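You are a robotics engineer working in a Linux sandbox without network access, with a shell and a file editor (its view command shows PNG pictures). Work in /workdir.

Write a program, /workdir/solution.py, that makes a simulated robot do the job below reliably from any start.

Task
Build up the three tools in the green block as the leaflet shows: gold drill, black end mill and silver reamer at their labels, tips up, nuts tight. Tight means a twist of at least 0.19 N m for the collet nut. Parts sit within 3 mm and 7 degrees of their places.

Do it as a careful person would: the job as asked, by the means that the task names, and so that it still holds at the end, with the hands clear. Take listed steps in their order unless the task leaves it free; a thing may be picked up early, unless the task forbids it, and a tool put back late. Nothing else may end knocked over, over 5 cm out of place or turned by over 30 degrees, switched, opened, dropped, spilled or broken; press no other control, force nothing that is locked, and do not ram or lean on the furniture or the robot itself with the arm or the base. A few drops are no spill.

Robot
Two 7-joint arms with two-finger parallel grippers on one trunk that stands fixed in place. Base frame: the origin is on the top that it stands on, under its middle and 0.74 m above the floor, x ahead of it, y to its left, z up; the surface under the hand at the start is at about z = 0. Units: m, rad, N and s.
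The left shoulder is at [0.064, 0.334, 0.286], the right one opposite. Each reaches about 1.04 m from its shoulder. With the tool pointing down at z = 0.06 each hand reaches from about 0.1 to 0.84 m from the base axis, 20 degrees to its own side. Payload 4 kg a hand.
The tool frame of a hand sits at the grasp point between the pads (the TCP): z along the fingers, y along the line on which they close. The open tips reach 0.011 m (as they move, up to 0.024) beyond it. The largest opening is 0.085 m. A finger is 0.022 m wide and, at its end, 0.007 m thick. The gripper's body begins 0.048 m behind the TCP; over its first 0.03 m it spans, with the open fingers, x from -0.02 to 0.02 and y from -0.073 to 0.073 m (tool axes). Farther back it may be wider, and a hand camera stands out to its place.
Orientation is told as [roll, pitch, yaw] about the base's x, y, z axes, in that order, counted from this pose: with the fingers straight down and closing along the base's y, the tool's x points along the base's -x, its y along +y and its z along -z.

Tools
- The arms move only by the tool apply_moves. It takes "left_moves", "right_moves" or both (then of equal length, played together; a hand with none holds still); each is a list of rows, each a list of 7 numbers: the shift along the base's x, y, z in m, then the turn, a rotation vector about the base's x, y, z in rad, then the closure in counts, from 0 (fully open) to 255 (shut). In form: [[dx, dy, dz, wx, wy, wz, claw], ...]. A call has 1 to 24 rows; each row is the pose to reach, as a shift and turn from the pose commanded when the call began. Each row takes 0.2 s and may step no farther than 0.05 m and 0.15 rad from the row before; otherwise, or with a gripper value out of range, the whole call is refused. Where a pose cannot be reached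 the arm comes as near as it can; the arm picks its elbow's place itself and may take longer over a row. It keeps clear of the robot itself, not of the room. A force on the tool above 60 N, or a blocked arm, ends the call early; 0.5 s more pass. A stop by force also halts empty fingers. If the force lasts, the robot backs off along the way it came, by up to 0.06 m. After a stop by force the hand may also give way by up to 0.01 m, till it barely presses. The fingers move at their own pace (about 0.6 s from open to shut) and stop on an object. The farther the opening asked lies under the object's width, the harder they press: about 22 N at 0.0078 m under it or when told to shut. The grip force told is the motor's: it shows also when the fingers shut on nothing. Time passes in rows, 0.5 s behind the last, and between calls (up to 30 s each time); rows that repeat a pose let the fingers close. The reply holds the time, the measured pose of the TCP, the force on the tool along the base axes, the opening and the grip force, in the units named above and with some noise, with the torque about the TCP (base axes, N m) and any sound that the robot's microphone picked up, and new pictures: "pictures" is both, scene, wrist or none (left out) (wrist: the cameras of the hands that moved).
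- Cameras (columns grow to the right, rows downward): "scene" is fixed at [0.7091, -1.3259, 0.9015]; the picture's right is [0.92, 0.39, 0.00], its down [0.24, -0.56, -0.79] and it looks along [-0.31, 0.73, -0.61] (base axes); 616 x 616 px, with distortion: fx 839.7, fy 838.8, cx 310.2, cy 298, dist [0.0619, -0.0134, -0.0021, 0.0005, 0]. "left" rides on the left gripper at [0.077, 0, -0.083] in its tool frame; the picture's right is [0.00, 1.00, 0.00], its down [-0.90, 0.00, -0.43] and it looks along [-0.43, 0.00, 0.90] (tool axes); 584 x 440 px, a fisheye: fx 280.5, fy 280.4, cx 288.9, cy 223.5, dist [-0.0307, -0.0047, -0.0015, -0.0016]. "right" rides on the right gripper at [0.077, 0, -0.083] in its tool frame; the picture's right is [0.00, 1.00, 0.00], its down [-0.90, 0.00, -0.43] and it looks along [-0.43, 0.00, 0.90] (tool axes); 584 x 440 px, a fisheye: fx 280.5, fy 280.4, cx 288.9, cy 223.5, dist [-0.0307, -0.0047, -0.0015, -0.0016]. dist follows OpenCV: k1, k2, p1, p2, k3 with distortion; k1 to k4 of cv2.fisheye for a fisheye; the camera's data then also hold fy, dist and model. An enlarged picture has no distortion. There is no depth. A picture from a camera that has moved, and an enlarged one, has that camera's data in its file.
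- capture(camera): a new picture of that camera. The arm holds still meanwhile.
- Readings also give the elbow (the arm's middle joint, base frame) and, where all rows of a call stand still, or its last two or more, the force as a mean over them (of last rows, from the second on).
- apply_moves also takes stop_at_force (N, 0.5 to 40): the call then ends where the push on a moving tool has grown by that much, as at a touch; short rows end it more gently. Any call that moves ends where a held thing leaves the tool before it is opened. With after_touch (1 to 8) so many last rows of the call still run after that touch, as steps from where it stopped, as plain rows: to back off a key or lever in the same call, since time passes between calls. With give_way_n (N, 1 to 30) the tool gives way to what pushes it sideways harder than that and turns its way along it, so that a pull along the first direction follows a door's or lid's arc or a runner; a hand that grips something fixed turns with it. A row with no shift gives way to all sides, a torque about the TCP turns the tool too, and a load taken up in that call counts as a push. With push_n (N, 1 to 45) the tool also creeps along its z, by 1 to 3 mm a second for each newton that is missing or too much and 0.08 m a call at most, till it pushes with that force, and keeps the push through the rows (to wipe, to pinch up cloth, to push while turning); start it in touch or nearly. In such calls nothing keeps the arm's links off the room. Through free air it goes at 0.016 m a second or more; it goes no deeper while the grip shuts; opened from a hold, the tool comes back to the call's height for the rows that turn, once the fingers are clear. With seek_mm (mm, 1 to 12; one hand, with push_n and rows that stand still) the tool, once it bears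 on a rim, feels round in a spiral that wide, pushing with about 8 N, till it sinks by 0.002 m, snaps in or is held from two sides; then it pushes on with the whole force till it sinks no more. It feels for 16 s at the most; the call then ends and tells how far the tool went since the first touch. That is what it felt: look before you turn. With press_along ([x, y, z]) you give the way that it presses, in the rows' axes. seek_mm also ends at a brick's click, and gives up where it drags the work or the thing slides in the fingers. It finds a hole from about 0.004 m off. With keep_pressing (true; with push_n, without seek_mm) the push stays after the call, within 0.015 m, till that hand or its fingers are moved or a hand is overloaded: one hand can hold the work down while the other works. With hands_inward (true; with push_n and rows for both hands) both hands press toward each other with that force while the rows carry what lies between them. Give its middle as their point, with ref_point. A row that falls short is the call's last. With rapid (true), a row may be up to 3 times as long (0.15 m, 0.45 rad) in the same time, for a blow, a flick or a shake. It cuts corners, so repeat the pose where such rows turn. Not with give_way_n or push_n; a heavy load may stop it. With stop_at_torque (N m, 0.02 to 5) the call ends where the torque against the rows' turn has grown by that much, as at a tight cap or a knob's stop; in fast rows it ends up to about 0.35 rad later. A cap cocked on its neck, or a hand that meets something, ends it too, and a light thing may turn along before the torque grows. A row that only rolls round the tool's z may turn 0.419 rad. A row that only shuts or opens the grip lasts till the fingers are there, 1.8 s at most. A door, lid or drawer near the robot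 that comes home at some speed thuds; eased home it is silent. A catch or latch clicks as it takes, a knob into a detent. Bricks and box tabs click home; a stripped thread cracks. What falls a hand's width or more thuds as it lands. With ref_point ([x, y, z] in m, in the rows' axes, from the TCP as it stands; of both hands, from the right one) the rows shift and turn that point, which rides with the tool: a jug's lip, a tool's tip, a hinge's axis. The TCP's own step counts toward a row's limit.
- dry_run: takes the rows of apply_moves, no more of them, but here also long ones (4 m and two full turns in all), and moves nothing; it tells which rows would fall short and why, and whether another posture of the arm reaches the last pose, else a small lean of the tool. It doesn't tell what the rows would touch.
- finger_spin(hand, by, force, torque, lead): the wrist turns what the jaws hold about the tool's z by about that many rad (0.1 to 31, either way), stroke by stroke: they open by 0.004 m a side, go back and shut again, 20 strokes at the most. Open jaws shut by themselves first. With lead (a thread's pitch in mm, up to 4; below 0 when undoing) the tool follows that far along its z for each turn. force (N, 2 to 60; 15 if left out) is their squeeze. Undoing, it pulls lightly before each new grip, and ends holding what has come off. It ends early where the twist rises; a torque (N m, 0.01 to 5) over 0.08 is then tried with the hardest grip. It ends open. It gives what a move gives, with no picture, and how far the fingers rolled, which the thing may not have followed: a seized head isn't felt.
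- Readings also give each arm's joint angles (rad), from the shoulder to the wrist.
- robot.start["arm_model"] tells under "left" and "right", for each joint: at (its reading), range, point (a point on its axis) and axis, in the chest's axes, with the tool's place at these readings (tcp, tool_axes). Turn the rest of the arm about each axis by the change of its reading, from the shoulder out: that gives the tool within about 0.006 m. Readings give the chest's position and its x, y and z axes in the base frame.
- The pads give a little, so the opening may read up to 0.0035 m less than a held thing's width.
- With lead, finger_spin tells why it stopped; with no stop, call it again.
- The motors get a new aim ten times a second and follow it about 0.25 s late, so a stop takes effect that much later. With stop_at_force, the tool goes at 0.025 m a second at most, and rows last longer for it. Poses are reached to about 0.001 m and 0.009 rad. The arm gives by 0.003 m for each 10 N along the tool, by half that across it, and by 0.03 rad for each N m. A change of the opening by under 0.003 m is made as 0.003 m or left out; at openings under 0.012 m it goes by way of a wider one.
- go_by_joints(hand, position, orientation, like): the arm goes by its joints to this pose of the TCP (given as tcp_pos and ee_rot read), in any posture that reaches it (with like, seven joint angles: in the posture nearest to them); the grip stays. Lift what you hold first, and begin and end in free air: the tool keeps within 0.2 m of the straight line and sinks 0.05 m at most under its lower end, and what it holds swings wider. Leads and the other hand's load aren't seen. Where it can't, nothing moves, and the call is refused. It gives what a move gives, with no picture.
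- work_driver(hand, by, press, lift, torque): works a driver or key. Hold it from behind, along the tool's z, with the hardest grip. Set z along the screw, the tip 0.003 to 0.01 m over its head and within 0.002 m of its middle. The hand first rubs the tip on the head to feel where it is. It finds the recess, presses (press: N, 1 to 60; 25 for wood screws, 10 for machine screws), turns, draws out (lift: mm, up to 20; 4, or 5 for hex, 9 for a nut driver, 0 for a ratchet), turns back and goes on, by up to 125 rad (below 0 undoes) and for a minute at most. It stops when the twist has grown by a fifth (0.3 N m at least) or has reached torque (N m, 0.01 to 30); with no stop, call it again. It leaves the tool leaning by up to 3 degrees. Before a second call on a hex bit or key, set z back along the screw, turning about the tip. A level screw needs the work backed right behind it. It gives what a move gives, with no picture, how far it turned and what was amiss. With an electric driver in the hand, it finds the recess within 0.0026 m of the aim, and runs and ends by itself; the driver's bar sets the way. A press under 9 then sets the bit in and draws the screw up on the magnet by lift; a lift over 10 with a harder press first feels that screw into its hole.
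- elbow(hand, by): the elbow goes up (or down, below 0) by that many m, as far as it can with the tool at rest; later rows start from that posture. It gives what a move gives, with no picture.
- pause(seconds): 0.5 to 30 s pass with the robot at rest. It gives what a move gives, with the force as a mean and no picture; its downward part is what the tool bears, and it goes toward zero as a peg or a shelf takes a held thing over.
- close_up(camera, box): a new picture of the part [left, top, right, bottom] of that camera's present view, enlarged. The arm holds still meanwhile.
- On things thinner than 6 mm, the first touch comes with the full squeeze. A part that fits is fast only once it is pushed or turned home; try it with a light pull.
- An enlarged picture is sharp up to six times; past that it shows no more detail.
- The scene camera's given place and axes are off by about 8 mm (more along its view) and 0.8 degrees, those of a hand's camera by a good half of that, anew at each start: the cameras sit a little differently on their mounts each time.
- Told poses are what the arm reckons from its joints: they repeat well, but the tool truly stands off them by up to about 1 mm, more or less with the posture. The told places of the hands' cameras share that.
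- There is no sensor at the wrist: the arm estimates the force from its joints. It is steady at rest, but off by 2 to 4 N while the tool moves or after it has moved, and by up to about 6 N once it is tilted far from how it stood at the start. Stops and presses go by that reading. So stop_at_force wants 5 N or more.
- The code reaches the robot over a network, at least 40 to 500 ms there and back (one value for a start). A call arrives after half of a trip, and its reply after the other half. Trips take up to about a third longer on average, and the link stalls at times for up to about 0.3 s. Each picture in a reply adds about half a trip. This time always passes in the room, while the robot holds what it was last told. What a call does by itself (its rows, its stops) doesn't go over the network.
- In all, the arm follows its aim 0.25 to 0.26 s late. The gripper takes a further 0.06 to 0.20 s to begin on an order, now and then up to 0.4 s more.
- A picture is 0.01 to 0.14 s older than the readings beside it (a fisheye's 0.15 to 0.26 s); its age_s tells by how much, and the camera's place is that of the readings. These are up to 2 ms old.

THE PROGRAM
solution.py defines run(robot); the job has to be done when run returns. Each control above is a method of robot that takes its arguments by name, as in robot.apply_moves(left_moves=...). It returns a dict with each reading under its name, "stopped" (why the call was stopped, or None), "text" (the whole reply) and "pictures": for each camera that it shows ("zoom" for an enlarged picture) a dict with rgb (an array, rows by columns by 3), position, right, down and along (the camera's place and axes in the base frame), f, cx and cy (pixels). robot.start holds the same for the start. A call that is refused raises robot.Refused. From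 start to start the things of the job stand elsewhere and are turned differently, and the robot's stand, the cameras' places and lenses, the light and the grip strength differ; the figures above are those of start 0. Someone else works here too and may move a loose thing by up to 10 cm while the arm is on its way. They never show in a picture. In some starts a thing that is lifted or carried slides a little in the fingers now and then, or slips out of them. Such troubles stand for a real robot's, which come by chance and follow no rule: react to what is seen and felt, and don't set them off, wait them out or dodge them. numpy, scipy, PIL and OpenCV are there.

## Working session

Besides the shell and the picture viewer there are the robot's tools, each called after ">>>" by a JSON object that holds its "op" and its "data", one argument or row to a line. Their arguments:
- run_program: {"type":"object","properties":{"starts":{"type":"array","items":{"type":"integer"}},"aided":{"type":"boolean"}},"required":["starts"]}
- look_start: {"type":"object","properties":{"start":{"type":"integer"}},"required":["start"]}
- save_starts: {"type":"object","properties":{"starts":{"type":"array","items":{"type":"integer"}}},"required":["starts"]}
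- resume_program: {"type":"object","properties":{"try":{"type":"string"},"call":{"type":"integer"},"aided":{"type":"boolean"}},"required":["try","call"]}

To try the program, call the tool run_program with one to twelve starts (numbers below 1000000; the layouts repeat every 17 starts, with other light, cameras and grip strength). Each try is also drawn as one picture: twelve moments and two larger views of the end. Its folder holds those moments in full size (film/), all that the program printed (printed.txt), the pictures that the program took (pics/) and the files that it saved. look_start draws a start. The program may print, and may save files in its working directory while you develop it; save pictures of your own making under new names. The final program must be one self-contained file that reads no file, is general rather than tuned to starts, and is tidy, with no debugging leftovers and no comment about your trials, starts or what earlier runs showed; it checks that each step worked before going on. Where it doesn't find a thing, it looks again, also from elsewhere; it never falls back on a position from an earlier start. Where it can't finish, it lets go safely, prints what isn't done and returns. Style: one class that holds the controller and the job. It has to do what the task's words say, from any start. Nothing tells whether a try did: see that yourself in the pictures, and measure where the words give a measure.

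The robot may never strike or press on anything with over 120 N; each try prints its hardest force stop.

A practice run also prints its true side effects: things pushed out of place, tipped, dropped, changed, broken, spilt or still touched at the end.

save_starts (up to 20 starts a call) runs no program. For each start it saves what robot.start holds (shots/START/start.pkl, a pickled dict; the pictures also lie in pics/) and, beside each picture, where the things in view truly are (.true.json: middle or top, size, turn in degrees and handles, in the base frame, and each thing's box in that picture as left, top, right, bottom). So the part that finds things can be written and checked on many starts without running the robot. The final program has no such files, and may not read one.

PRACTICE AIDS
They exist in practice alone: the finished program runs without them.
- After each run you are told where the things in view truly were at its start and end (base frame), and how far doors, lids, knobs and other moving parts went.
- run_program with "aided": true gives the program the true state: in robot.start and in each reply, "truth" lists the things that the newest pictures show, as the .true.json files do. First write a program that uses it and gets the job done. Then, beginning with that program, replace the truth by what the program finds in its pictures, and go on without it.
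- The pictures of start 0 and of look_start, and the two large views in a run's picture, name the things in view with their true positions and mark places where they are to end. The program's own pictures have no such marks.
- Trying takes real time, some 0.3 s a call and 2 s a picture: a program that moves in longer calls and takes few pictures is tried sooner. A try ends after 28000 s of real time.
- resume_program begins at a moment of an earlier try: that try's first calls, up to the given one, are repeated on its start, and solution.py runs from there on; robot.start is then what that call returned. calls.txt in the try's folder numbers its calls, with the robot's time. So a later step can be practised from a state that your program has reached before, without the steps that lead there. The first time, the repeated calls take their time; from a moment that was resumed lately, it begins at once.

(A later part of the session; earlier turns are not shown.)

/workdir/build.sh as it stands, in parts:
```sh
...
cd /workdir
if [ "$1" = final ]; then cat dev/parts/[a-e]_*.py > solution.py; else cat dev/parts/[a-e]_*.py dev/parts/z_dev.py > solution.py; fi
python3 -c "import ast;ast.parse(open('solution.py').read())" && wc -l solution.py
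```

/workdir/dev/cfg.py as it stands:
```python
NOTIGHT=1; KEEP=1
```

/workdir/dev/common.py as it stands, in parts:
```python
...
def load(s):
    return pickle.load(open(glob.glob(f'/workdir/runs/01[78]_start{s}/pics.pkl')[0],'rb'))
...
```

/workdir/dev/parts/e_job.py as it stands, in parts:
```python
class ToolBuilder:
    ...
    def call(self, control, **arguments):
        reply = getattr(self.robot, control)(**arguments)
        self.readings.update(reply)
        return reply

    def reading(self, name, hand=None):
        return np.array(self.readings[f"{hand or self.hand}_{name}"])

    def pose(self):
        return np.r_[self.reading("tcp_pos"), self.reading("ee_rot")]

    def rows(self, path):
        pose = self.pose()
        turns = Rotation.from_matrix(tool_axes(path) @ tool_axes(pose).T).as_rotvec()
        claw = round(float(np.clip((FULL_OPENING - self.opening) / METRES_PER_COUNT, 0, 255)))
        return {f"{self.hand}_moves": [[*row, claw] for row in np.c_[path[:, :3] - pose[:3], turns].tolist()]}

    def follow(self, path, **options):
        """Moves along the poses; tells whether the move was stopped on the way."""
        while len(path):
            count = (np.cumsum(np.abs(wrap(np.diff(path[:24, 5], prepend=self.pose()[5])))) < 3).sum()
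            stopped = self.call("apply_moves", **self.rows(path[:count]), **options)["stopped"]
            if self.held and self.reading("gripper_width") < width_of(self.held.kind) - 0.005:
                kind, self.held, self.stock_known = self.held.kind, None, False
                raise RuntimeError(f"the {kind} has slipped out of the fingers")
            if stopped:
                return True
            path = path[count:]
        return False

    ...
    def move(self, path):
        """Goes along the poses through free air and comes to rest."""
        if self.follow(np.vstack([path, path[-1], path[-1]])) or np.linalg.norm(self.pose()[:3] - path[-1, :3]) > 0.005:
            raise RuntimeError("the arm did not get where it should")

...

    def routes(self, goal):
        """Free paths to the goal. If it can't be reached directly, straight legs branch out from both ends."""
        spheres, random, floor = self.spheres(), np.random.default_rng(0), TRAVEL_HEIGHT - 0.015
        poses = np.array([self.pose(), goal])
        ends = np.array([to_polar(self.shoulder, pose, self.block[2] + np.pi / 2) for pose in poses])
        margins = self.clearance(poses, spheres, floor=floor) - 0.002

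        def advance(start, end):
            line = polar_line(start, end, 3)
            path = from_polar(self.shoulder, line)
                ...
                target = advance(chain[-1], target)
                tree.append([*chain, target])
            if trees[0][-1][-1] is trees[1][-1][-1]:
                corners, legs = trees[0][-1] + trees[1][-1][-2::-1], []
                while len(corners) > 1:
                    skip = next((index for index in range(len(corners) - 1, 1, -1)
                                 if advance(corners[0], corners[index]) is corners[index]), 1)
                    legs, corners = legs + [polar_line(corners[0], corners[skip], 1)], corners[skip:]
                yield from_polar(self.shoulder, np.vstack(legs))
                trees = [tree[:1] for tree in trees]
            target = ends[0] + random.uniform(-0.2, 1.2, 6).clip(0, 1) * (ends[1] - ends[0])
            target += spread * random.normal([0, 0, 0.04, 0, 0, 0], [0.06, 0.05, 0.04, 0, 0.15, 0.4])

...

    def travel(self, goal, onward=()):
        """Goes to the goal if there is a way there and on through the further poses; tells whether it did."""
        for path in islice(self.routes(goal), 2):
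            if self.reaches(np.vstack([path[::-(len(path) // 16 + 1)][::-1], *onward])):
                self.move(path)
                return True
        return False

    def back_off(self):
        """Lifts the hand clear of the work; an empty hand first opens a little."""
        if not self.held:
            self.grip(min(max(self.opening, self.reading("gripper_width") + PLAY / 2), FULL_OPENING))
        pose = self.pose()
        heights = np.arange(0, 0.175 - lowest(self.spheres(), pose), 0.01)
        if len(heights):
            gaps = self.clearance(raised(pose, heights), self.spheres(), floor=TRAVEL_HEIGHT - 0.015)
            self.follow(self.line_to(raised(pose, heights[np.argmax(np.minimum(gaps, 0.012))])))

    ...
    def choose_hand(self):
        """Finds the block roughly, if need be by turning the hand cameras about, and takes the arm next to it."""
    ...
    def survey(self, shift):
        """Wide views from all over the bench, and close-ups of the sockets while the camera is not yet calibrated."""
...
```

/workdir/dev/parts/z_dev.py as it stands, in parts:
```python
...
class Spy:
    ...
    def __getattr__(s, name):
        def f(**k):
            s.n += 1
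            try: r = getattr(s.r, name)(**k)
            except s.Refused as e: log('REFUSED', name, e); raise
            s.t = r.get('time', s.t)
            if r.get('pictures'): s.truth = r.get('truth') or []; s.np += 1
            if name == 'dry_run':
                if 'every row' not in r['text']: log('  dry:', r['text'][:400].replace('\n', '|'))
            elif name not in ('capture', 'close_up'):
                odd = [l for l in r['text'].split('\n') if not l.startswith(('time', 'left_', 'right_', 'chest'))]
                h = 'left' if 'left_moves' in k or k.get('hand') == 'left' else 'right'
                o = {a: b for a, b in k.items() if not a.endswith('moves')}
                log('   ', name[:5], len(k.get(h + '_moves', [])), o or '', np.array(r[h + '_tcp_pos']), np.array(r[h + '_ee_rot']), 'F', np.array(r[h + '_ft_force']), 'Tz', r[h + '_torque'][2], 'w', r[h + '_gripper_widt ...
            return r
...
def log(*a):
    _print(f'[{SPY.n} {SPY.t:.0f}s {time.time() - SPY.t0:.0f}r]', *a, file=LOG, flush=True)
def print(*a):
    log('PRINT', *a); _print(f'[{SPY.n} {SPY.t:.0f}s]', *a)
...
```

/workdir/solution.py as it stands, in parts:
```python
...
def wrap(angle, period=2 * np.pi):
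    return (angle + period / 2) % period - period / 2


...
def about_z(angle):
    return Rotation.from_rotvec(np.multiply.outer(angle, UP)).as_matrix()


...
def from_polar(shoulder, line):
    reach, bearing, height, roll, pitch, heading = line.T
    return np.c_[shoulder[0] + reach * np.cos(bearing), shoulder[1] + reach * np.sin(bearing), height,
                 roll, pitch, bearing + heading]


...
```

```bash
cd /workdir/runs && head -70 019_start1/log.txt | cut -c1-420; echo; head -24 019_start3/log.txt | cut -c1-420
```

```text
[1 0s 2r] hand right [ 0.308  -0.27    5.4978]
[1 0s 2r] ===== take_stock []
[3 3s 4r]     apply 10  [ 0.6347 -0.5262  0.2533] [0.004 0.173 1.047] F [-1.9  1.9  0.8] Tz -0.12 w 0.0852 0.0 right joints allow a turn about the tool's z of: [1.571, -5.061]
[6 5s 8r]     apply 7  [ 0.4524 -0.4788  0.2451] [-0.002  0.347  0.787] F [-0.5  1.2  0.8] Tz -0.14 w 0.0852 0.1 right joints allow a turn about the tool's z of: [1.571, -6.109]
[9 10s 13r]     apply 17  [ 0.3631 -0.2648  0.2441] [-0.003  0.354  2.874] F [-0.2 -0.7  0.4] Tz 0.05 w 0.0852 0.1 right joints allow a turn about the tool's z of: [2.094, -5.236]
[14 12s 20r]     apply 7  [ 0.2782 -0.3061  0.2536] [ 0.001  0.169 -2.876] F [-0.5 -1.8 -0.6] Tz -0.02 w 0.0852 0.0 right joints allow a turn about the tool's z of: [5.061, -4.538]
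[20 16s 29r]     apply 12  [ 0.2799 -0.1599  0.2532] [ 0.     0.18  -1.567] F [ 0.  -0.9  1.6] Tz -0.07 w 0.0852 0.1 right joints allow a turn about the tool's z of: [4.189, -3.665]
[25 19s 33r]     apply 8  [ 0.1205 -0.1666  0.2445] [ 0.     0.348 -0.787] F [0.  0.8 1.4] Tz -0.01 w 0.0852 0.0 right joints allow a turn about the tool's z of: [6.283, -1.745]
[28 21s 36r]     apply 7  [0.1529 0.0045 0.2538] [ 0.002  0.175 -1.313] F [ 0.3 -1.1 -0.6] Tz -0.07 w 0.0852 0.0 right joints allow a turn about the tool's z of: [3.84, -2.269]
[29 21s 41r] fixtures [ 0.2975 -0.2682  5.4984] [ 0.006  -0.0025  0.0087  0.0005 -0.0072 -0.0038] (array([ 0.4345, -0.5461,  8.1367]), array([ 0.0717, -0.0972,  8.6387]), array([ 0.4606, -0.1388,  5.4356]))
[31 28s 46r]     apply 12  [ 0.2395 -0.2229  0.1462] [-0.002 -0.005  0.   ] F [0.8 2.4 0.4] Tz -0.05 w 0.0852 0.1 right joints allow a turn about the tool's z of: [5.76, -0.349]
[34 32s 51r]     apply 18  [ 0.2187 -0.3893  0.1777] [ 0.005  0.705 -2.091] F [ 2.1 -0.8  0. ] Tz 0.03 w 0.0852 0.0 right joints allow a turn about the tool's z of: [3.665, 0.0]
[37 39s 58r]     apply 24  [ 0.3388 -0.3568  0.1551] [-0.002 -0.257  1.332] F [-0.6  0.   1.3] Tz -0.1 w 0.0852 0.0 right joints allow a turn about the tool's z of: [2.793, -4.189]
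[38 41s 60r]     apply 6  [ 0.3413 -0.3589  0.1509] [ 0.    -0.353  0.785] F [ 0.1 -0.2 -0.1] Tz -0.08 w 0.0852 0.0 right joints allow a turn about the tool's z of: [2.443, -4.363]
[39 41s 61r] labels [(0.0, 'mill'), (-0.095, 'drill'), (0.095, 'reamer')] 3
[41 49s 72r]     apply 17  [ 0.2259 -0.0301  0.1433] [-0.002 -0.173  2.625] F [ 0.5  0.1 -1.4] Tz -0.12 w 0.0852 0.1 right joints allow a turn about the tool's z of: [2.967, -5.76]
[42 49s 74r] inspect ['chuck'] [ 0.2384 -0.0375  0.049 ] -> chuck mid [ 0.2384 -0.0387  0.049 ] tilt 0.0 score 0.40 ERR [ 0.4 -0.7  0. ] true tilt 0 slot err -2 [('chuck', 0.4), ('chuck', 0.4), ('chuck', 0.13)]
[44 52s 76r]     apply 8  [ 0.1534 -0.1938  0.1798] [ 0.002 -0.178 -2.884] F [-1.   1.3  0. ] Tz -0.06 w 0.0852 0.1 right joints allow a turn about the tool's z of: [2.443, -3.491]
[45 52s 78r] inspect ['chuck'] [ 0.15   -0.1941  0.049 ] -> chuck mid [ 0.15   -0.1943  0.049 ] tilt 0.0 score 0.58 ERR [-0.   0.7  0. ] true tilt 0 slot err 2 [('chuck', 0.58), ('chuck', 0.16), ('chuck', 0.14)]
[47 56s 82r]     apply 12  [ 0.309  -0.0978  0.1357] [0.007 0.703 2.363] F [-0.3 -0.3 -1.5] Tz -0.1 w 0.0852 0.1 right joints allow a turn about the tool's z of: [1.047, -6.109]
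[48 56s 84r] inspect ['chuck'] [ 0.3795 -0.1676  0.049 ] -> chuck mid [ 0.3786 -0.1679  0.049 ] tilt 0.0 score 0.51 ERR [-0.4  1.1  0. ] true tilt 0 slot err 2 [('chuck', 0.51), ('chuck', 0.51), ('chuck', 0.23)]
[50 64s 93r]     apply 24  [ 0.39   -0.5523  0.1893] [ 0.005 -0.006  0.513] F [ 1.   0.7 -1. ] Tz -0.06 w 0.0852 0.0 right joints allow a turn about the tool's z of: [2.269, -6.283]
[51 66s 95r]     apply 6  [ 0.4645 -0.603   0.1293] [-0.002 -0.176  0.   ] F [ 0.7 -0.9 -1. ] Tz -0.06 w 0.0852 0.1 right joints allow a turn about the tool's z of: [1.571, -6.283]
[52 66s 97r] inspect ['nut'] [ 0.451  -0.6033  0.035 ] -> nut mid [ 0.4498 -0.6027  0.035 ] tilt 0.0 score 0.47 ERR [-0.2 -0.7  0. ] true tilt 0 [('nut', 0.47), ('nut', 0.47), ('nut', 0.47)]
[54 68s 99r]     apply 4  [ 0.5338 -0.5787  0.1299] [-0.005 -0.173  0.26 ] F [-1.2 -1.6 -0.6] Tz 0.05 w 0.0852 0.1 right joints allow a turn about the tool's z of: [1.571, -6.283]
[55 68s 100r] inspect ['nut'] [ 0.5199 -0.5831  0.035 ] -> nut mid [ 0.5186 -0.5823  0.035 ] tilt 0.0 score 0.48 ERR [-0.4 -0.3  0. ] true tilt 0 [('nut', 0.48), ('nut', 0.16), ('nut', 0.12)]
[57 70s 102r]     apply 6  [ 0.3953 -0.6239  0.1304] [ 0.002 -0.173  0.004] F [ 0.8  0.  -0.2] Tz -0.09 w 0.0852 0.0 right joints allow a turn about the tool's z of: [1.745, -6.283]
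[58 70s 104r] inspect ['nut'] [ 0.3812 -0.6234  0.035 ] -> nut mid [ 0.3806 -0.6225  0.035 ] tilt 0.0 score 0.46 ERR [-0.4 -0.5  0. ] true tilt 0 [('nut', 0.46), ('nut', 0.11), ('nut', 0.1)]
[60 74s 107r]     apply 7  [ 0.5176 -0.5232  0.1383] [-0.002 -0.176  0.255] F [-1.1 -1.1  0. ] Tz -0.14 w 0.0852 0.0 right joints allow a turn about the tool's z of: [1.571, -6.283]
[61 74s 109r] inspect ['drill'] [ 0.5035 -0.5271  0.044 ] -> drill mid [ 0.5014 -0.5268  0.044 ] tilt 0.0 score 0.31 ERR [-1.6  0.2  3. ] true tilt 0 [('drill', 0.31), ('drill', 0.18), ('drill', 0.13)]
[63 75s 110r]     apply 4  [ 0.449  -0.5476  0.1393] [ 0.    -0.178  0.002] F [ 1.3 -0.2 -0.7] Tz -0.19 w 0.0852 0.0 right joints allow a turn about the tool's z of: [1.571, -6.283]
[64 75s 111r] inspect ['drill'] [ 0.4353 -0.5471  0.044 ] -> drill mid [ 0.433  -0.5464  0.044 ] tilt 0.0 score 0.39 ERR [-1.   0.6  0. ] true tilt 0 [('drill', 0.39), ('drill', 0.14), ('drill', 0.12)]
[66 77s 113r]     apply 4  [ 0.3798 -0.5671  0.1385] [ 0.    -0.173  0.002] F [ 0.2  1.1 -1.4] Tz -0.08 w 0.0852 0.0 right joints allow a turn about the tool's z of: [1.745, -6.283]
[69 80s 117r]     apply 10  [ 0.3719 -0.5546  0.139 ] [ 0.002 -0.173  1.047] F [ 0.4 -0.5  0.1] Tz -0.06 w 0.0852 0.1 right joints allow a turn about the tool's z of: [2.793, -5.585]
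[70 80s 119r] inspect ['drill'] [ 0.3653 -0.5672  0.044 ] -> NOTHING [('drill', 0.26), ('drill', 0.25), ('drill', 0.18)]
[72 85s 124r]     apply 12  [ 0.2229 -0.3444  0.1483] [-0.005 -0.176  2.358] F [0.5 0.7 0.6] Tz -0.01 w 0.0852 0.1 right joints allow a turn about the tool's z of: [2.618, -3.316]
[73 85s 125r] inspect ['collet'] [ 0.2206 -0.3419  0.0175] -> collet mid [ 0.22   -0.3428  0.0175] tilt 0.0 score 0.52 ERR [-1.  -0.8 -0.5] true tilt 0 [('collet', 0.52), ('collet', 0.22), ('collet', 0.21)]
[75 87s 127r]     apply 5  [ 0.2503 -0.429   0.1483] [ 0.002 -0.176  2.098] F [-0.6  0.   0.4] Tz -0.13 w 0.0852 0.0 right joints allow a turn about the tool's z of: [4.363, -3.316]
[78 90s 131r]     apply 10  [ 0.2523 -0.4267  0.1486] [ 0.001 -0.176  3.136] F [-1.1  1.   2. ] Tz -0.04 w 0.0852 0.1 right joints allow a turn about the tool's z of: [4.538, -2.793]
[79 90s 132r] inspect ['collet'] [ 0.2494 -0.4265  0.0175] -> collet mid [ 0.2492 -0.4264  0.0175] tilt 0.0 score 0.48 ERR [-0.8 -0.4 -0.5] true tilt 0 [('collet', 0.48), ('collet', 0.34), ('collet', 0.19)]
[81 95s 136r]     apply 16  [ 0.2929 -0.1488  0.1492] [ 0.002 -0.174 -1.306] F [0.9 1.6 0.2] Tz -0.14 w 0.0852 0.0 right joints allow a turn about the tool's z of: [5.76, -3.491]
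[82 95s 138r] inspect ['collet'] [ 0.2939 -0.1521  0.0175] -> collet mid [ 0.2941 -0.1539  0.0175] tilt 0.0 score 0.51 ERR [ 1.1  0.1 -0.5] true tilt 0 [('collet', 0.51), ('collet', 0.24), ('collet', 0.2)]
[83 95s 140r]   dry: right hand would fall short: row 9, 10, 11, 12, 13, 14, 15 (row 9: the arm would meet the other arm; short by 0.023 m and 0.052 rad; another posture of the arm reaches the last pose)
[84 96s 141r]     elbow 0 {'hand': 'right', 'by': 0.2} [ 0.2929 -0.1489  0.1493] [ 0.002 -0.174 -1.306] F [0.9 1.5 0.3] Tz -0.14 w 0.0852 0.1 right hand out of reach, approached as far as the arm can: row 1
[85 96s 142r]   dry: right hand would fall short: row 9, 10, 11, 12, 13, 14, 15 (row 9: the arm would meet the other arm; short by 0.023 m and 0.052 rad; another posture of the arm reaches the last pose)
[87 102s 146r]     apply 22  [-0.0663  0.0551  0.1762] [ 0.002 -0.342 -1.574] F [-0.5  0.3 -0.6] Tz 0.02 w 0.0852 0.1 right joints allow a turn about the tool's z of: [0.524, -1.396]
[88 102s 148r] inspect ['chuck', 'collet'] [-0.0669  0.0067  0.015 ] -> NOTHING [('drill', 0.05), ('drill', 0.04), ('drill', 0.04)]
[88 102s 155r] PRINT Once more: the camera can't be brought to look there.
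[89 110s 161r]     apply 2  [-0.0664  0.0551  0.176 ] [ 0.002 -0.344 -1.574] F [-0.4  0.3 -0.6] Tz 0.02 w 0.0852 0.1 right joints allow a turn about the tool's z of: [0.524, -1.396]
[90 111s 162r]     apply 1  [-0.0664  0.0551  0.176 ] [ 0.002 -0.344 -1.574] F [-0.5  0.3 -0.5] Tz 0.02 w 0.0852 0.0 right joints allow a turn about the tool's z of: [0.524, -1.396]
[91 111s 172r]   dry: right hand would fall short: row 14 (row 14: joint 6, 7 at its end (1 is at the shoulder); short by 0.089 m and 0.297 rad; another posture of the arm reaches the last pose)
[92 117s 173r]     elbow 0 {'hand': 'right', 'by': 0.2} [-0.0664  0.0551  0.176 ] [ 0.002 -0.344 -1.574] F [-0.5  0.2 -0.5] Tz 0.03 w 0.0852 0.1 right hand out of reach, approached as far as the arm can: row 1
[93 117s 176r]   dry: right hand would fall short: row 14 (row 14: joint 6, 7 at its end (1 is at the shoulder); short by 0.089 m and 0.297 rad; another posture of the arm reaches the last pose)
[95 123s 185r]     apply 24  [ 0.2478 -0.0743  0.2891] [ 0.002 -0.091  1.983] F [-0.3  1.  -0.2] Tz -0.05 w 0.0852 0.1 right joints allow a turn about the tool's z of: [1.047, -4.887]
[96 128s 190r]     apply 20  [ 0.4127 -0.516   0.2923] [0.    0.18  0.533] F [-1.  -0.6  0.1] Tz 0.0 w 0.0852 0.0 right joints allow a turn about the tool's z of: [1.92, -5.411]
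[99 133s 195r]     apply 19  [ 0.3527 -0.2632  0.2449] [-0.004  0.349  2.877] F [-0.9  0.8 -0.7] Tz -0.14 w 0.0852 0.0 right joints allow a turn about the tool's z of: [2.094, -5.236]
[102 135s 199r]     apply 6  [ 0.2222 -0.3167  0.2837] [-0.003  0.345 -2.885] F [ 1.2 -2.2 -1.4] Tz -0.02 w 0.0852 0.1 right joints allow a turn about the tool's z of: [5.236, -1.047]
[105 138s 203r]     apply 12  [ 0.2687 -0.1576  0.2546] [ 0.002  0.176 -1.569] F [ 1.9 -0.4  0.2] Tz -0.1 w 0.0852 0.1 right joints allow a turn about the tool's z of: [4.014, -3.84]
[108 141s 206r]     apply 8  [ 0.1096 -0.1661  0.2442] [ 0.     0.354 -0.786] F [ 1.8  0.7 -0.6] Tz 0.09 w 0.0852 0.0 right joints allow a turn about the tool's z of: [4.887, -1.571]
[111 143s 210r]     apply 7  [0.1427 0.0069 0.2535] [ 0.     0.174 -1.313] F [0.3 1.5 0. ] Tz -0.05 w 0.0852 0.1 right joints allow a turn about the tool's z of: [3.491, -2.967]
[112 143s 212r] fixtures [ 0.2974 -0.2683  5.498 ] [ 0.0068 -0.0006  0.0086 -0.0056 -0.0048 -0.004 ] (array([ 0.436 , -0.5466,  8.1261]), array([ 0.0707, -0.0982,  5.4951]), array([ 0.4616, -0.1399,  5.4401]))
[113 143s 215r]   dry: right hand would fall short: row 1, 2, 3, 4, 5 (row 1: joint 1 at its end (1 is at the shoulder); short by 0.027 m and 0.07 rad; another posture of the arm reaches the last pose)
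[114 147s 216r]     elbow 0 {'hand': 'right', 'by': 0.2} [0.1431 0.0059 0.2532] [ 0.     0.172 -1.313] F [-0.4  2.6  1. ] Tz -0.09 w 0.0852 0.0 right hand out of reach, approached as far as the arm can: row 1
[115 147s 216r]   dry: right hand would fall short: row 1, 2, 3, 4, 5 (row 1: joint 1 at its end (1 is at the shoulder); short by 0.021 m and 0.052 rad; another posture of the arm reaches the last pose)
[116 147s 217r]   dry: right hand would fall short: row 1, 2, 3, 4, 5 (row 1: joint 1 at its end (1 is at the shoulder); short by 0.021 m and 0.052 rad; another posture of the arm reaches the last pose)
[117 148s 217r]     elbow 0 {'hand': 'right', 'by': 0.2} [0.143  0.0059 0.2532] [ 0.     0.173 -1.311] F [-0.5  2.7  1. ] Tz -0.09 w 0.0852 0.0 right hand out of reach, approached as far as the arm can: row 1
[118 148s 217r]   dry: right hand would fall short: row 1, 2, 3, 4, 5 (row 1: joint 1 at its end (1 is at the shoulder); short by 0.028 m and 0.07 rad; another posture of the arm reaches the last pose)
[119 148s 218r]   dry: right hand would fall short: row 1, 2, 3, 4, 5 (row 1: joint 1 at its end (1 is at the shoulder); short by 0.028 m and 0.105 rad; another posture of the arm reaches the last pose)
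[120 149s 218r]     elbow 0 {'hand': 'right', 'by': 0.2} [0.143  0.0059 0.2532] [ 0.     0.173 -1.311] F [-0.5  2.7  1. ] Tz -0.1 w 0.0852 0.0 right hand out of reach, approached as far as the arm can: row 1
[121 149s 220r]   dry: right hand would fall short: row 1, 2, 3, 4, 5 (row 1: joint 1 at its end (1 is at the shoulder); short by 0.028 m and 0.105 rad; another posture of the arm reaches the last pose)

[1 0s 2r] hand left [0.2887 0.2717 3.9439]
[1 0s 2r] ===== take_stock []
[3 4s 5r]     apply 10  [0.6104 0.5332 0.2535] [-0.002  0.178 -1.042] F [ 0.5  0.  -0.5] Tz 0.16 w 0.0852 0.0 left joints allow a turn about the tool's z of: [5.236, -1.571]
[6 7s 9r]     apply 8  [0.4028 0.5195 0.2535] [ 0.004  0.168 -0.534] F [ 2.2 -1.   0. ] Tz 0.04 w 0.0852 0.0 left joints allow a turn about the tool's z of: [6.283, -2.094]
[9 12s 15r]     apply 17  [0.3891 0.2719 0.2538] [-0.004  0.18  -2.616] F [ 0.3  1.6 -0.3] Tz 0.08 w 0.0852 0.0 left joints allow a turn about the tool's z of: [3.84, -2.094]
[14 16s 23r]     apply 8  [0.2584 0.3079 0.2532] [0.002 0.173 2.883] F [ 0.5 -0.3 -0.7] Tz 0.11 w 0.0852 0.1 left joints allow a turn about the tool's z of: [4.363, -4.887]
[20 20s 32r]     apply 10  [0.2431 0.2019 0.2445] [0.    0.349 1.834] F [-0.2  0.1 -1.9] Tz 0.14 w 0.0852 0.0 left joints allow a turn about the tool's z of: [3.84, -5.76]
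[25 25s 39r]     apply 10  [0.1041 0.1652 0.2444] [-0.002  0.347  0.78 ] F [ 1.5 -1.6 -2.2] Tz 0.09 w 0.0852 0.0 left joints allow a turn about the tool's z of: [1.92, -5.934]
[28 28s 43r]     apply 7  [ 0.1394 -0.0061  0.2533] [0.003 0.173 1.314] F [ 0.6 -0.7 -2.6] Tz 0.14 w 0.0852 0.1 left joints allow a turn about the tool's z of: [2.443, -3.665]
[29 28s 48r] fixtures [0.2959 0.2688 3.9274] [-0.0052  0.0033 -0.0018 -0.0042 -0.0046 -0.0013] (array([0.0944, 0.1193, 7.1045]), array([0.4644, 0.4932, 3.9236]), array([0.4302, 0.0783, 3.8531]))
[30 28s 53r]   dry: left hand would fall short: row 9 (row 9: joint 6, 7 at its end (1 is at the shoulder); short by 0.001 m and 0.122 rad; another posture of the arm reaches the last pose)
[31 33s 54r]     elbow 0 {'hand': 'left', 'by': 0.2} [ 0.1394 -0.0059  0.2534] [0.003 0.174 1.314] F [ 0.5 -0.7 -2.6] Tz 0.14 w 0.0852 0.1 left hand out of reach, approached as far as the arm can: row 1
[32 33s 57r]   dry: left hand would fall short: row 9 (row 9: joint 6, 7 at its end (1 is at the shoulder); short by 0.002 m and 0.122 rad; another posture of the arm reaches the last pose)
[33 33s 62r]   dry: left hand would fall short: row 9, 10 (row 9: joint 6, 7 at its end (1 is at the shoulder); short by 0.002 m and 0.262 rad; another posture of the arm reaches the last pose)
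[34 36s 63r]     elbow 0 {'hand': 'left', 'by': 0.2} [ 0.1394 -0.0059  0.2534] [0.003 0.174 1.314] F [ 0.6 -0.7 -2.6] Tz 0.14 w 0.0852 0.1 left hand out of reach, approached as far as the arm can: row 1
[35 36s 65r]   dry: left hand would fall short: row 9, 10 (row 9: joint 6, 7 at its end (1 is at the shoulder); short by 0.002 m and 0.262 rad; another posture of the arm reaches the last pose)
[36 36s 69r]   dry: left hand would fall short: row 15, 16 (row 15: joint 6, 7 at its end (1 is at the shoulder); short by 0.002 m and 0.14 rad; another posture of the arm reaches the last pose)
[37 39s 70r]     elbow 0 {'hand': 'left', 'by': 0.2} [ 0.1394 -0.0059  0.2534] [0.003 0.174 1.314] F [ 0.5 -0.7 -2.6] Tz 0.14 w 0.0852 0.1 left hand out of reach, approached as far as the arm can: row 1
[38 39s 74r]   dry: left hand would fall short: row 15, 16 (row 15: joint 6, 7 at its end (1 is at the shoulder); short by 0.002 m and 0.14 rad; another posture of the arm reaches the last pose)
[38 39s 75r] PRINT Once more: the camera can't be brought to look there.
[39 41s 76r]     apply 2  [ 0.1394 -0.0059  0.2534] [0.003 0.174 1.314] F [ 0.5 -0.7 -2.6] Tz 0.14 w 0.0852 0.2 left joints allow a turn about the tool's z of: [2.443, -3.665]
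[40 41s 84r]   dry: left hand would fall short: row 10, 11, 12 (row 10: joint 6, 7 at its end (1 is at the shoulder); short by 0.019 m and 1.169 rad; another posture of the arm reaches the last pose)
[41 45s 86r]     elbow 0 {'hand': 'left', 'by': 0.2} [ 0.1394 -0.0059  0.2534] [0.003 0.174 1.314] F [ 0.5 -0.7 -2.6] Tz 0.13 w 0.0852 0.1 left hand out of reach, approached as far as the arm can: row 1
[42 45s 88r]   dry: left hand would fall short: row 10, 11, 12 (row 10: joint 6, 7 at its end (1 is at the shoulder); short by 0.019 m and 1.169 rad; another posture of the arm reaches the last pose)
```

```bash
cd /workdir/dev && python3 - <<'E'
import pickle,numpy as np
np.set_printoptions(precision=3,suppress=True,linewidth=200)
for s in(1,3):
    S=pickle.load(open(f'../shots/{s}/start.pkl','rb'))
    for h in('left','right'):
        m=S['arm_model'][h]; print(s,h,{k:v for k,v in m.items() if k!='joints'})
        if s==1:
            for j in m['joints']: print('  ',j)
        print(S[h+'_joint angles'] if h+'_joint angles' in S else [k for k in S], S[h+'_elbow'])
E
sed -n 70,200p ../runs/019_start1/log.txt | grep -v "apply\|elbow" | cut -c1-250 | head -50
```

```text
1 left {'at': [0.83479, 0.65642, 0.0473, 0.94265, -0.02688, 1.54322, 2.3445], 'range': [[-3.05433, 3.05433], [-2.19911, 2.19911], [-3.05433, 3.05433], [0.03491, 2.53073], [-3.05433, 3.05433], [-2.04204, 2.04204], [-3.05433, 3.05433]], 'point': [[0.06, 0.33, -0.1283], [0.064, 0.3336, 0.0], [0.1549, 0.2427, 0.1667], [0.2366, 0.1431, 0.3332], [0.3777, -0.0103, 0.3272], [0.4516, -0.0861, 0.3242], [0.4517, -0.086, 0.1568]], 'axis': [[0.0, 0.0, -1.0], [0.7411, 0.6714, 0.0], [0.4098, -0.4523, 0.7921], [0.7152, 0.6983, 0.0288], [0.6989, -0.7147, -0.0278], [0.715, 0.6991, 0.0019], [0.0012, 0.0014, -1.0]], 'slides':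 [False, False, False, False, False, False, False], 'tcp': [0.4518, -0.0858, 0.0147], 'tool_axes': [[-1.0, -0.0004, -0.0012], [-0.0004, 1.0, 0.0014], [0.0012, 0.0014, -1.0]]}
[121 149s 220r]   dry: right hand would fall short: row 1, 2, 3, 4, 5 (row 1: joint 1 at its end (1 is at the shoulder); short by 0.028 m and 0.105 rad; another posture of the arm reaches the last pose)
[122 149s 220r]   dry: right hand would fall short: row 1, 2, 3, 4, 5 (row 1: joint 1 at its end (1 is at the shoulder); short by 0.028 m and 0.105 rad; another posture of the arm reaches the last pose)
[124 150s 221r]   dry: right hand would fall short: row 1, 2, 3, 4, 5 (row 1: joint 1 at its end (1 is at the shoulder); short by 0.028 m and 0.105 rad; another posture of the arm reaches the last pose)
[125 150s 221r]   dry: right hand would fall short: row 1, 2, 3, 4, 5, 6, 7 (row 1: joint 1 at its end (1 is at the shoulder); short by 0.019 m and 0.105 rad; another posture of the arm reaches the last pose)
[127 151s 222r]   dry: right hand would fall short: row 1, 2, 3, 4, 5, 6, 7 (row 1: joint 1 at its end (1 is at the shoulder); short by 0.019 m and 0.105 rad; another posture of the arm reaches the last pose)
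[128 151s 222r]   dry: right hand would fall short: row 1, 2, 3, 4, 5, 6, 7 (row 1: joint 1 at its end (1 is at the shoulder); short by 0.019 m and 0.105 rad; another posture of the arm reaches the last pose)
[130 152s 223r]   dry: right hand would fall short: row 1, 2, 3, 4, 5, 6, 7 (row 1: joint 1 at its end (1 is at the shoulder); short by 0.019 m and 0.105 rad; another posture of the arm reaches the last pose)
[131 152s 224r]   dry: right hand would fall short: row 1, 2, 3, 4, 5, 6, 7, 8, 9, 10 (row 1: joint 1 at its end (1 is at the shoulder); short by 0.01 m and 0.087 rad; another posture of the arm reaches the last pose)
[133 153s 225r]   dry: right hand would fall short: row 1, 2, 3, 4, 5, 6, 7, 8, 9, 10 (row 1: joint 1 at its end (1 is at the shoulder); short by 0.01 m and 0.087 rad; another posture of the arm reaches the last pose)
[134 153s 225r]   dry: right hand would fall short: row 1, 2, 3, 4, 5, 6, 7, 8, 9, 10 (row 1: joint 1 at its end (1 is at the shoulder); short by 0.01 m and 0.087 rad; another posture of the arm reaches the last pose)
[136 155s 226r]   dry: right hand would fall short: row 1, 2, 3, 4, 5, 6, 7, 8, 9, 10 (row 1: joint 1 at its end (1 is at the shoulder); short by 0.01 m and 0.087 rad; another posture of the arm reaches the last pose)
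[137 155s 227r]   dry: right hand would fall short: row 1, 2, 3, 4, 5, 6, 7, 8, 9, 10, 11, 12 (row 1: joint 1 at its end (1 is at the shoulder); short by 0.008 m and 0.087 rad; another posture of the arm reaches the last pose)
[139 156s 228r]   dry: right hand would fall short: row 1, 2, 3, 4, 5, 6, 7, 8, 9, 10, 11, 12 (row 1: joint 1 at its end (1 is at the shoulder); short by 0.008 m and 0.087 rad; another posture of the arm reaches the last pose)
[140 156s 228r]   dry: right hand would fall short: row 1, 2, 3, 4, 5, 6, 7, 8, 9, 10, 11, 12 (row 1: joint 1 at its end (1 is at the shoulder); short by 0.008 m and 0.087 rad; another posture of the arm reaches the last pose)
[142 157s 230r]   dry: right hand would fall short: row 1, 2, 3, 4, 5, 6, 7, 8, 9, 10, 11, 12 (row 1: joint 1 at its end (1 is at the shoulder); short by 0.008 m and 0.087 rad; another posture of the arm reaches the last pose)
[142 157s 230r] PRINT Once more: the camera can't be brought to look there.
[144 158s 233r]   dry: right hand would fall short: row 12, 13 (row 12: joint 6, 7 at its end (1 is at the shoulder); short by 0.014 m and 1.204 rad; another posture of the arm reaches the last pose)
[146 160s 235r]   dry: right hand would fall short: row 12, 13 (row 12: joint 6, 7 at its end (1 is at the shoulder); short by 0.014 m and 1.204 rad; another posture of the arm reaches the last pose)
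[147 160s 237r]   dry: right hand would fall short: row 11, 12 (row 11: joint 6, 7 at its end (1 is at the shoulder); short by 0.018 m and 0.89 rad; another posture of the arm reaches the last pose)
[149 161s 239r]   dry: right hand would fall short: row 11, 12 (row 11: joint 6, 7 at its end (1 is at the shoulder); short by 0.018 m and 0.89 rad; another posture of the arm reaches the last pose)
[150 161s 241r]   dry: right hand would fall short: row 11, 12, 13 (row 11: joint 6, 7 at its end (1 is at the shoulder); short by 0.013 m and 1.257 rad; another posture of the arm reaches the last pose)
[152 163s 243r]   dry: right hand would fall short: row 11, 12, 13 (row 11: joint 6, 7 at its end (1 is at the shoulder); short by 0.013 m and 1.257 rad; another posture of the arm reaches the last pose)
[153 163s 245r]   dry: right hand would fall short: row 11, 12, 13 (row 11: joint 6, 7 at its end (1 is at the shoulder); short by 0.015 m and 0.785 rad; another posture of the arm reaches the last pose)
[155 164s 248r]   dry: right hand would fall short: row 11, 12, 13 (row 11: joint 6, 7 at its end (1 is at the shoulder); short by 0.015 m and 0.785 rad; another posture of the arm reaches the last pose)
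[156 164s 250r]   dry: right hand would fall short: row 14, 15 (row 14: joint 6, 7 at its end (1 is at the shoulder); short by 0.013 m and 1.239 rad; another posture of the arm reaches the last pose)
[158 165s 253r]   dry: right hand would fall short: row 14, 15 (row 14: joint 6, 7 at its end (1 is at the shoulder); short by 0.013 m and 1.239 rad; another posture of the arm reaches the last pose)
[159 165s 255r]   dry: right hand would fall short: row 12, 13 (row 12: joint 6, 7 at its end (1 is at the shoulder); short by 0.015 m and 1.309 rad; another posture of the arm reaches the last pose)
[161 167s 257r]   dry: right hand would fall short: row 12, 13 (row 12: joint 6, 7 at its end (1 is at the shoulder); short by 0.015 m and 1.309 rad; another posture of the arm reaches the last pose)
[162 167s 259r]   dry: right hand would fall short: row 11, 12, 13 (row 11: joint 6, 7 at its end (1 is at the shoulder); short by 0.011 m and 1.239 rad; another posture of the arm reaches the last pose)
[164 169s 261r]   dry: right hand would fall short: row 11, 12, 13 (row 11: joint 6, 7 at its end (1 is at the shoulder); short by 0.011 m and 1.239 rad; another posture of the arm reaches the last pose)
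[165 169s 263r]   dry: right hand would fall short: row 11, 12, 13 (row 11: joint 6, 7 at its end (1 is at the shoulder); short by 0.015 m and 0.855 rad; another posture of the arm reaches the last pose)
[167 170s 265r]   dry: right hand would fall short: row 11, 12, 13 (row 11: joint 6, 7 at its end (1 is at the shoulder); short by 0.015 m and 0.855 rad; another posture of the arm reaches the last pose)
[189 198s 300r] fixtures [ 0.2974 -0.2683  5.498 ] [ 0.0068 -0.0006  0.0086 -0.0056 -0.0048 -0.004 ] (array([ 0.4362, -0.5471,  8.1273]), array([ 0.0719, -0.0971,  5.4988]), array([ 0.4619, -0.1396,  5.4363]))
[192 202s 305r] inspect ['chuck'] [ 0.2391 -0.0374  0.049 ] -> chuck mid [ 0.2386 -0.0383  0.049 ] tilt 0.0 score 0.47 ERR [ 0.6 -0.3  0. ] true tilt 0 slot err -3 [('chuck', 0.47), ('chuck', 0.47), ('chuck', 0.19)]
[195 205s 309r] inspect ['chuck'] [ 0.1504 -0.194   0.049 ] -> chuck mid [ 0.1507 -0.1947  0.049 ] tilt 0.0 score 0.50 ERR [0.7 0.3 0. ] true tilt 0 slot err 0 [('chuck', 0.5), ('chuck', 0.5), ('chuck', 0.18)]
[198 208s 314r] inspect ['chuck'] [ 0.3798 -0.1677  0.049 ] -> chuck mid [ 0.3786 -0.1684  0.049 ] tilt 0.0 score 0.49 ERR [-0.4  0.6  0. ] true tilt 0 slot err 1 [('chuck', 0.49), ('chuck', 0.21), ('chuck', 0.21)]
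[201 213s 320r] inspect ['nut'] [ 0.5209 -0.5833  0.035 ] -> nut mid [ 0.519  -0.5815  0.035 ] tilt 0.0 score 0.53 ERR [0.  0.5 0. ] true tilt 0 [('nut', 0.53), ('nut', 0.24), ('nut', 0.1)]
[204 215s 323r] inspect ['nut'] [ 0.4512 -0.6038  0.035 ] -> nut mid [ 0.4503 -0.6017  0.035 ] tilt 0.0 score 0.50 ERR [0.3 0.3 0. ] true tilt 0 [('nut', 0.5), ('nut', 0.21), ('nut', 0.11)]
[207 217s 326r] inspect ['nut'] [ 0.381  -0.6238  0.035 ] -> nut mid [ 0.3811 -0.6218  0.035 ] tilt 0.0 score 0.52 ERR [0.1 0.2 0. ] true tilt 0 [('nut', 0.52), ('nut', 0.17), ('nut', 0.17)]
[210 220s 331r] inspect ['drill'] [ 0.4358 -0.5471  0.044 ] -> drill mid [ 0.4341 -0.5466  0.044 ] tilt 0.0 score 0.38 ERR [0.1 0.4 0. ] true tilt 0 [('drill', 0.38), ('drill', 0.28), ('drill', 0.16)]
[213 222s 334r] inspect ['drill'] [ 0.5045 -0.5271  0.044 ] -> drill mid [ 0.5027 -0.5251  0.044 ] tilt 0.0 score 0.38 ERR [-0.3  1.9  3. ] true tilt 0 [('drill', 0.38), ('drill', 0.23), ('drill', 0.21)]
[216 224s 337r] inspect ['drill'] [ 0.3654 -0.5673  0.044 ] -> drill mid [ 0.3656 -0.5703  0.044 ] tilt 0.0 score 0.30 ERR [ 0.6 -3.3 -2. ] true tilt 0 [('drill', 0.3), ('drill', 0.09), ('drill', 0.06)]
[219 228s 343r] inspect ['collet'] [ 0.2499 -0.4267  0.0175] -> collet mid [ 0.2498 -0.4267  0.0175] tilt 0.0 score 0.54 ERR [-0.2 -0.7 -0.5] true tilt 0 [('collet', 0.54), ('collet', 0.22), ('collet', 0.2)]
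[222 230s 346r] inspect ['collet'] [ 0.2211 -0.342   0.0175] -> collet mid [ 0.2208 -0.3419  0.0175] tilt 0.0 score 0.48 ERR [-0.2  0.1 -0.5] true tilt 0 [('collet', 0.48), ('collet', 0.2), ('collet', 0.18)]
[225 234s 352r] inspect ['collet'] [ 0.2942 -0.1525  0.0175] -> collet mid [ 0.2941 -0.1541  0.0175] tilt 0.0 score 0.52 ERR [ 1.1 -0.1 -0.5] true tilt 0 [('collet', 0.52), ('collet', 0.24), ('collet', 0.22)]
[225 234s 352r] stock [('chuck', array([ 0.239, -0.038,  0.   ])), ('chuck', array([ 0.151, -0.195,  0.   ])), ('chuck', array([ 0.379, -0.168,  0.   ])), ('nut', array([ 0.519, -0.582,  0.024])), ('nut', array([ 0.45 , -0.602,  0.024])), ('nut', arr
[225 234s 352r] ===== install ['chuck', 0.0]
[225 234s 353r] take chuck mid [ 0.2386 -0.0383  0.049 ] tilt 0.0 score 0.47 ERR [ 0.6 -0.3  0. ] true tilt 0 slot err -3 socket 0.0
[226 234s 354r]   dry: right hand would fall short: row 2, 3, 4, 5 (row 2: joint 1 at its end (1 is at the shoulder); short by 0.006 m and 0.017 rad; another posture of the arm reaches the last pose)
[228 237s 355r]   dry: right hand would fall short: row 2, 3, 4, 5 (row 2: joint 1 at its end (1 is at the shoulder); short by 0.006 m and 0.017 rad; another posture of the arm reaches the last pose)Traceback (most recent call last):
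  File "<stdin>", line 8, in <module>
KeyError: 'joints'
```

```bash
cd /workdir/dev && python3 - <<'E'
s=open('parts/e_job.py').read()
def rep(a,b):
    global s
    assert s.count(a)>=1,a
    s=s.replace(a,b)
def block(start,end,new):
    global s
    a=s.index(start); b=s.index(end); s=s[:a]+new+s[b:]
rep('''    def follow(self, path, **options):''','''    def one_call(self, path):
        """As much of the path as one call can take: 24 rows, and less than half a turn."""
        return path[:24][np.cumsum(np.abs(wrap(np.diff(path[:24, 5], prepend=self.pose()[5])))) < 2.9]

    def follow(self, path, **options):''')
rep('''            count = (np.cumsum(np.abs(wrap(np.diff(path[:24, 5], prepend=self.pose()[5])))) < 3).sum()
            stopped = self.call("apply_moves", **self.rows(path[:count]), **options)["stopped"]
''','''            piece = self.one_call(path)
            stopped = self.call("apply_moves", **self.rows(piece), **options)["stopped"]
''')
rep('''                return True
            path = path[count:]''','''                return True
            path = path[len(piece):]''')
rep('''    def routes(self, goal):
        """Free paths to the goal. If it can't be reached directly, straight legs branch out from both ends."""''','''    def route(self, goal):
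        """A free path to the goal, or None. If there is no direct one, straight legs branch out from both ends."""''')
rep('''                yield from_polar(self.shoulder, np.vstack(legs))
                trees = [tree[:1] for tree in trees]
''','''                return from_polar(self.shoulder, np.vstack(legs))
''')
block("    def travel(self, goal","    def back_off",'''    def travel(self, goal, onward=()):
        """Goes to the goal; tells whether it got there and can go on through the further poses."""
        path = self.route(goal)
        while path is not None and self.reaches(piece := self.one_call(path)):
            path = path[len(piece):]
            if not len(path):
                self.move(piece)
                return not len(onward) or self.reaches(np.array(onward))
            if self.follow(piece):
                raise RuntimeError("the arm met something on its way")
        return False

''')
open('parts/e_job.py','w').write(s)
s=open('parts/z_dev.py').read()
rep("('time', 'left_', 'right_', 'chest')","('time', 'left_', 'right_', 'chest', 'left joints allow', 'right joints allow')")
rep("r[h + '_gripper_force'], ","r[h + '_gripper_force'], 'q', np.round(r[h + '_joint angles'], 2), ")
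open('parts/z_dev.py','w').write(s)
E
cat > t_post.py <<'E'
exec(''.join(open(f'/workdir/dev/parts/{n}.py').read() for n in ('a_head','b_geom','c_vision','d_find','e_job','z_dev')))
class T(Dev):
    def one_call(J,path): return super().one_call(path)[:4]
    def reaches(J,path): return True
    def build(J):
        J.choose_hand(); log(J.reading('joint angles'))
        side=np.sign(about_z(J.block[2])[:2,0]@(J.block-J.shoulder)[:2]); J.mount=J.mount+1e-9
        J.view_of=lambda P:None
        class R:
            Refused=J.robot.Refused
            def capture(s,**k): return {'pictures':{J.hand:None}}
            apply_moves=J.robot.apply_moves; elbow=J.robot.elbow
        J.robot=R()
        J.survey((0,0)); J.survey((.06,-.06)); J.survey((-.06,.05))
def run(robot):
    global SPY
    SPY=Spy(robot); T(SPY).run()
E
echo "import sys; sys.path.insert(0,'/workdir/dev'); from t_post import run" > ../solution.py
```

```text
(no output)
```

>>> {"op": "run_program", "data": {
  "starts": [1]
}}

```text
start 1: the program crashed; ended at 0 s after 1 calls; force stops 0; side effects: none; picture: runs/020_start1/film.png
truly, at the start (base frame, m): collet chuck middle [0.379, -0.169, 0.049], turned -19.0 degrees; collet middle [0.25, -0.426, 0.018], turned 170.0 degrees; twist drill middle [0.434, -0.547, 0.044], turned -74.0 degrees; collet chuck middle [0.238, -0.038, 0.049], turned -105.0 degrees; collet middle [0.221, -0.342, 0.018], turned 58.0 degrees; end mill middle [0.503, -0.527, 0.041], turned -74.0 degrees; collet chuck middle [0.15, -0.195, 0.049], turned 25.0 degrees; collet middle [0.293, -0.154, 0.018], turned 32.0 degrees; reamer middle [0.365, -0.567, 0.046], turned -74.0 degrees; collet nut middle [0.381, -0.622, 0.035], turned -74.0 degrees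; collet nut middle [0.45, -0.602, 0.035], turned -74.0 degrees; collet nut middle [0.519, -0.582, 0.035], turned -74.0 degrees; leaflet middle [0.531, -0.078, 0.133], turned -48.0 degrees; collet stand middle [0.434, -0.547, 0.012], turned -74.0 degrees
truly, at the end (base frame, m): collet chuck middle [0.379, -0.169, 0.049], turned -19.0 degrees; collet middle [0.25, -0.426, 0.018], turned 170.0 degrees; twist drill middle [0.434, -0.547, 0.044], turned -74.0 degrees; collet chuck middle [0.238, -0.038, 0.049], turned -105.0 degrees; collet middle [0.221, -0.342, 0.018], turned 58.0 degrees; end mill middle [0.503, -0.527, 0.041], turned -74.0 degrees; collet chuck middle [0.15, -0.195, 0.049], turned 25.0 degrees; collet middle [0.293, -0.154, 0.018], turned 32.0 degrees; reamer middle [0.365, -0.567, 0.046], turned -74.0 degrees; collet nut middle [0.381, -0.622, 0.035], turned -74.0 degrees; collet nut middle [0.45, -0.602, 0.035], turned -74.0 degrees; collet nut middle [0.519, -0.582, 0.035], turned -74.0 degrees; leaflet middle [0.531, -0.078, 0.133], turned -48.0 degrees; collet stand middle [0.434, -0.547, 0.012], turned -74.0 degrees
Traceback (most recent call last):
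  File "/workdir/dev/t_post.py", line 17, in run
    SPY=Spy(robot); T(SPY).run()
                    ~~~~~~~~~~^^
  File "<string>", line 1344, in run
  File "/workdir/dev/t_post.py", line 14, in build
    J.survey((0,0)); J.survey((.06,-.06)); J.survey((-.06,.05))
    ~~~~~~~~^^^^^^^
  File "<string>", line 881, in survey
  File "<string>", line 830, in go_to_view
  File "<string>", line 830, in <genexpr>
  File "<string>", line 787, in travel
  File "<string>", line 1438, in follow
  File "<string>", line 676, in follow
  File "<string>", line 652, in call
TypeError: Spy.__getattr__.<locals>.f() takes 0 positional arguments but 1 was given
```

```bash
cd /workdir/dev && sed -i 's/J.robot=R()/J.robot=R/; s/def capture(s,\*\*k)/def capture(**k)/' t_post.py
```

```text
(no output)
```

>>> {"op": "run_program", "data": {
  "starts": [1],
  "aided": true
}}

```text
start 1: the program ran to its end; ended at 106 s after 74 calls; force stops 0; side effects: none; picture: runs/021_start1/film.png
truly, at the start (base frame, m): collet chuck middle [0.379, -0.169, 0.049], turned -19.0 degrees; collet middle [0.25, -0.426, 0.018], turned 170.0 degrees; twist drill middle [0.434, -0.547, 0.044], turned -74.0 degrees; collet chuck middle [0.238, -0.038, 0.049], turned -105.0 degrees; collet middle [0.221, -0.342, 0.018], turned 58.0 degrees; end mill middle [0.503, -0.527, 0.041], turned -74.0 degrees; collet chuck middle [0.15, -0.195, 0.049], turned 25.0 degrees; collet middle [0.293, -0.154, 0.018], turned 32.0 degrees; reamer middle [0.365, -0.567, 0.046], turned -74.0 degrees; collet nut middle [0.381, -0.622, 0.035], turned -74.0 degrees; collet nut middle [0.45, -0.602, 0.035], turned -74.0 degrees; collet nut middle [0.519, -0.582, 0.035], turned -74.0 degrees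; leaflet middle [0.531, -0.078, 0.133], turned -48.0 degrees; collet stand middle [0.434, -0.547, 0.012], turned -74.0 degrees
truly, at the end (base frame, m): collet chuck middle [0.379, -0.169, 0.049], turned -19.0 degrees; collet middle [0.25, -0.426, 0.018], turned 170.0 degrees; twist drill middle [0.434, -0.547, 0.044], turned -74.0 degrees; collet chuck middle [0.238, -0.038, 0.049], turned -105.0 degrees; collet middle [0.221, -0.342, 0.018], turned 58.0 degrees; end mill middle [0.503, -0.527, 0.041], turned -74.0 degrees; collet chuck middle [0.15, -0.195, 0.049], turned 25.0 degrees; collet middle [0.293, -0.154, 0.018], turned 32.0 degrees; reamer middle [0.365, -0.567, 0.046], turned -74.0 degrees; collet nut middle [0.381, -0.622, 0.035], turned -74.0 degrees; collet nut middle [0.45, -0.602, 0.035], turned -74.0 degrees; collet nut middle [0.519, -0.582, 0.035], turned -74.0 degrees; leaflet middle [0.531, -0.078, 0.133], turned -48.0 degrees; blue holder stand middle [0.071, -0.099, 0.028], turned -45.0 degrees
[72 104s] The three tools are built and their nuts are tight.
```

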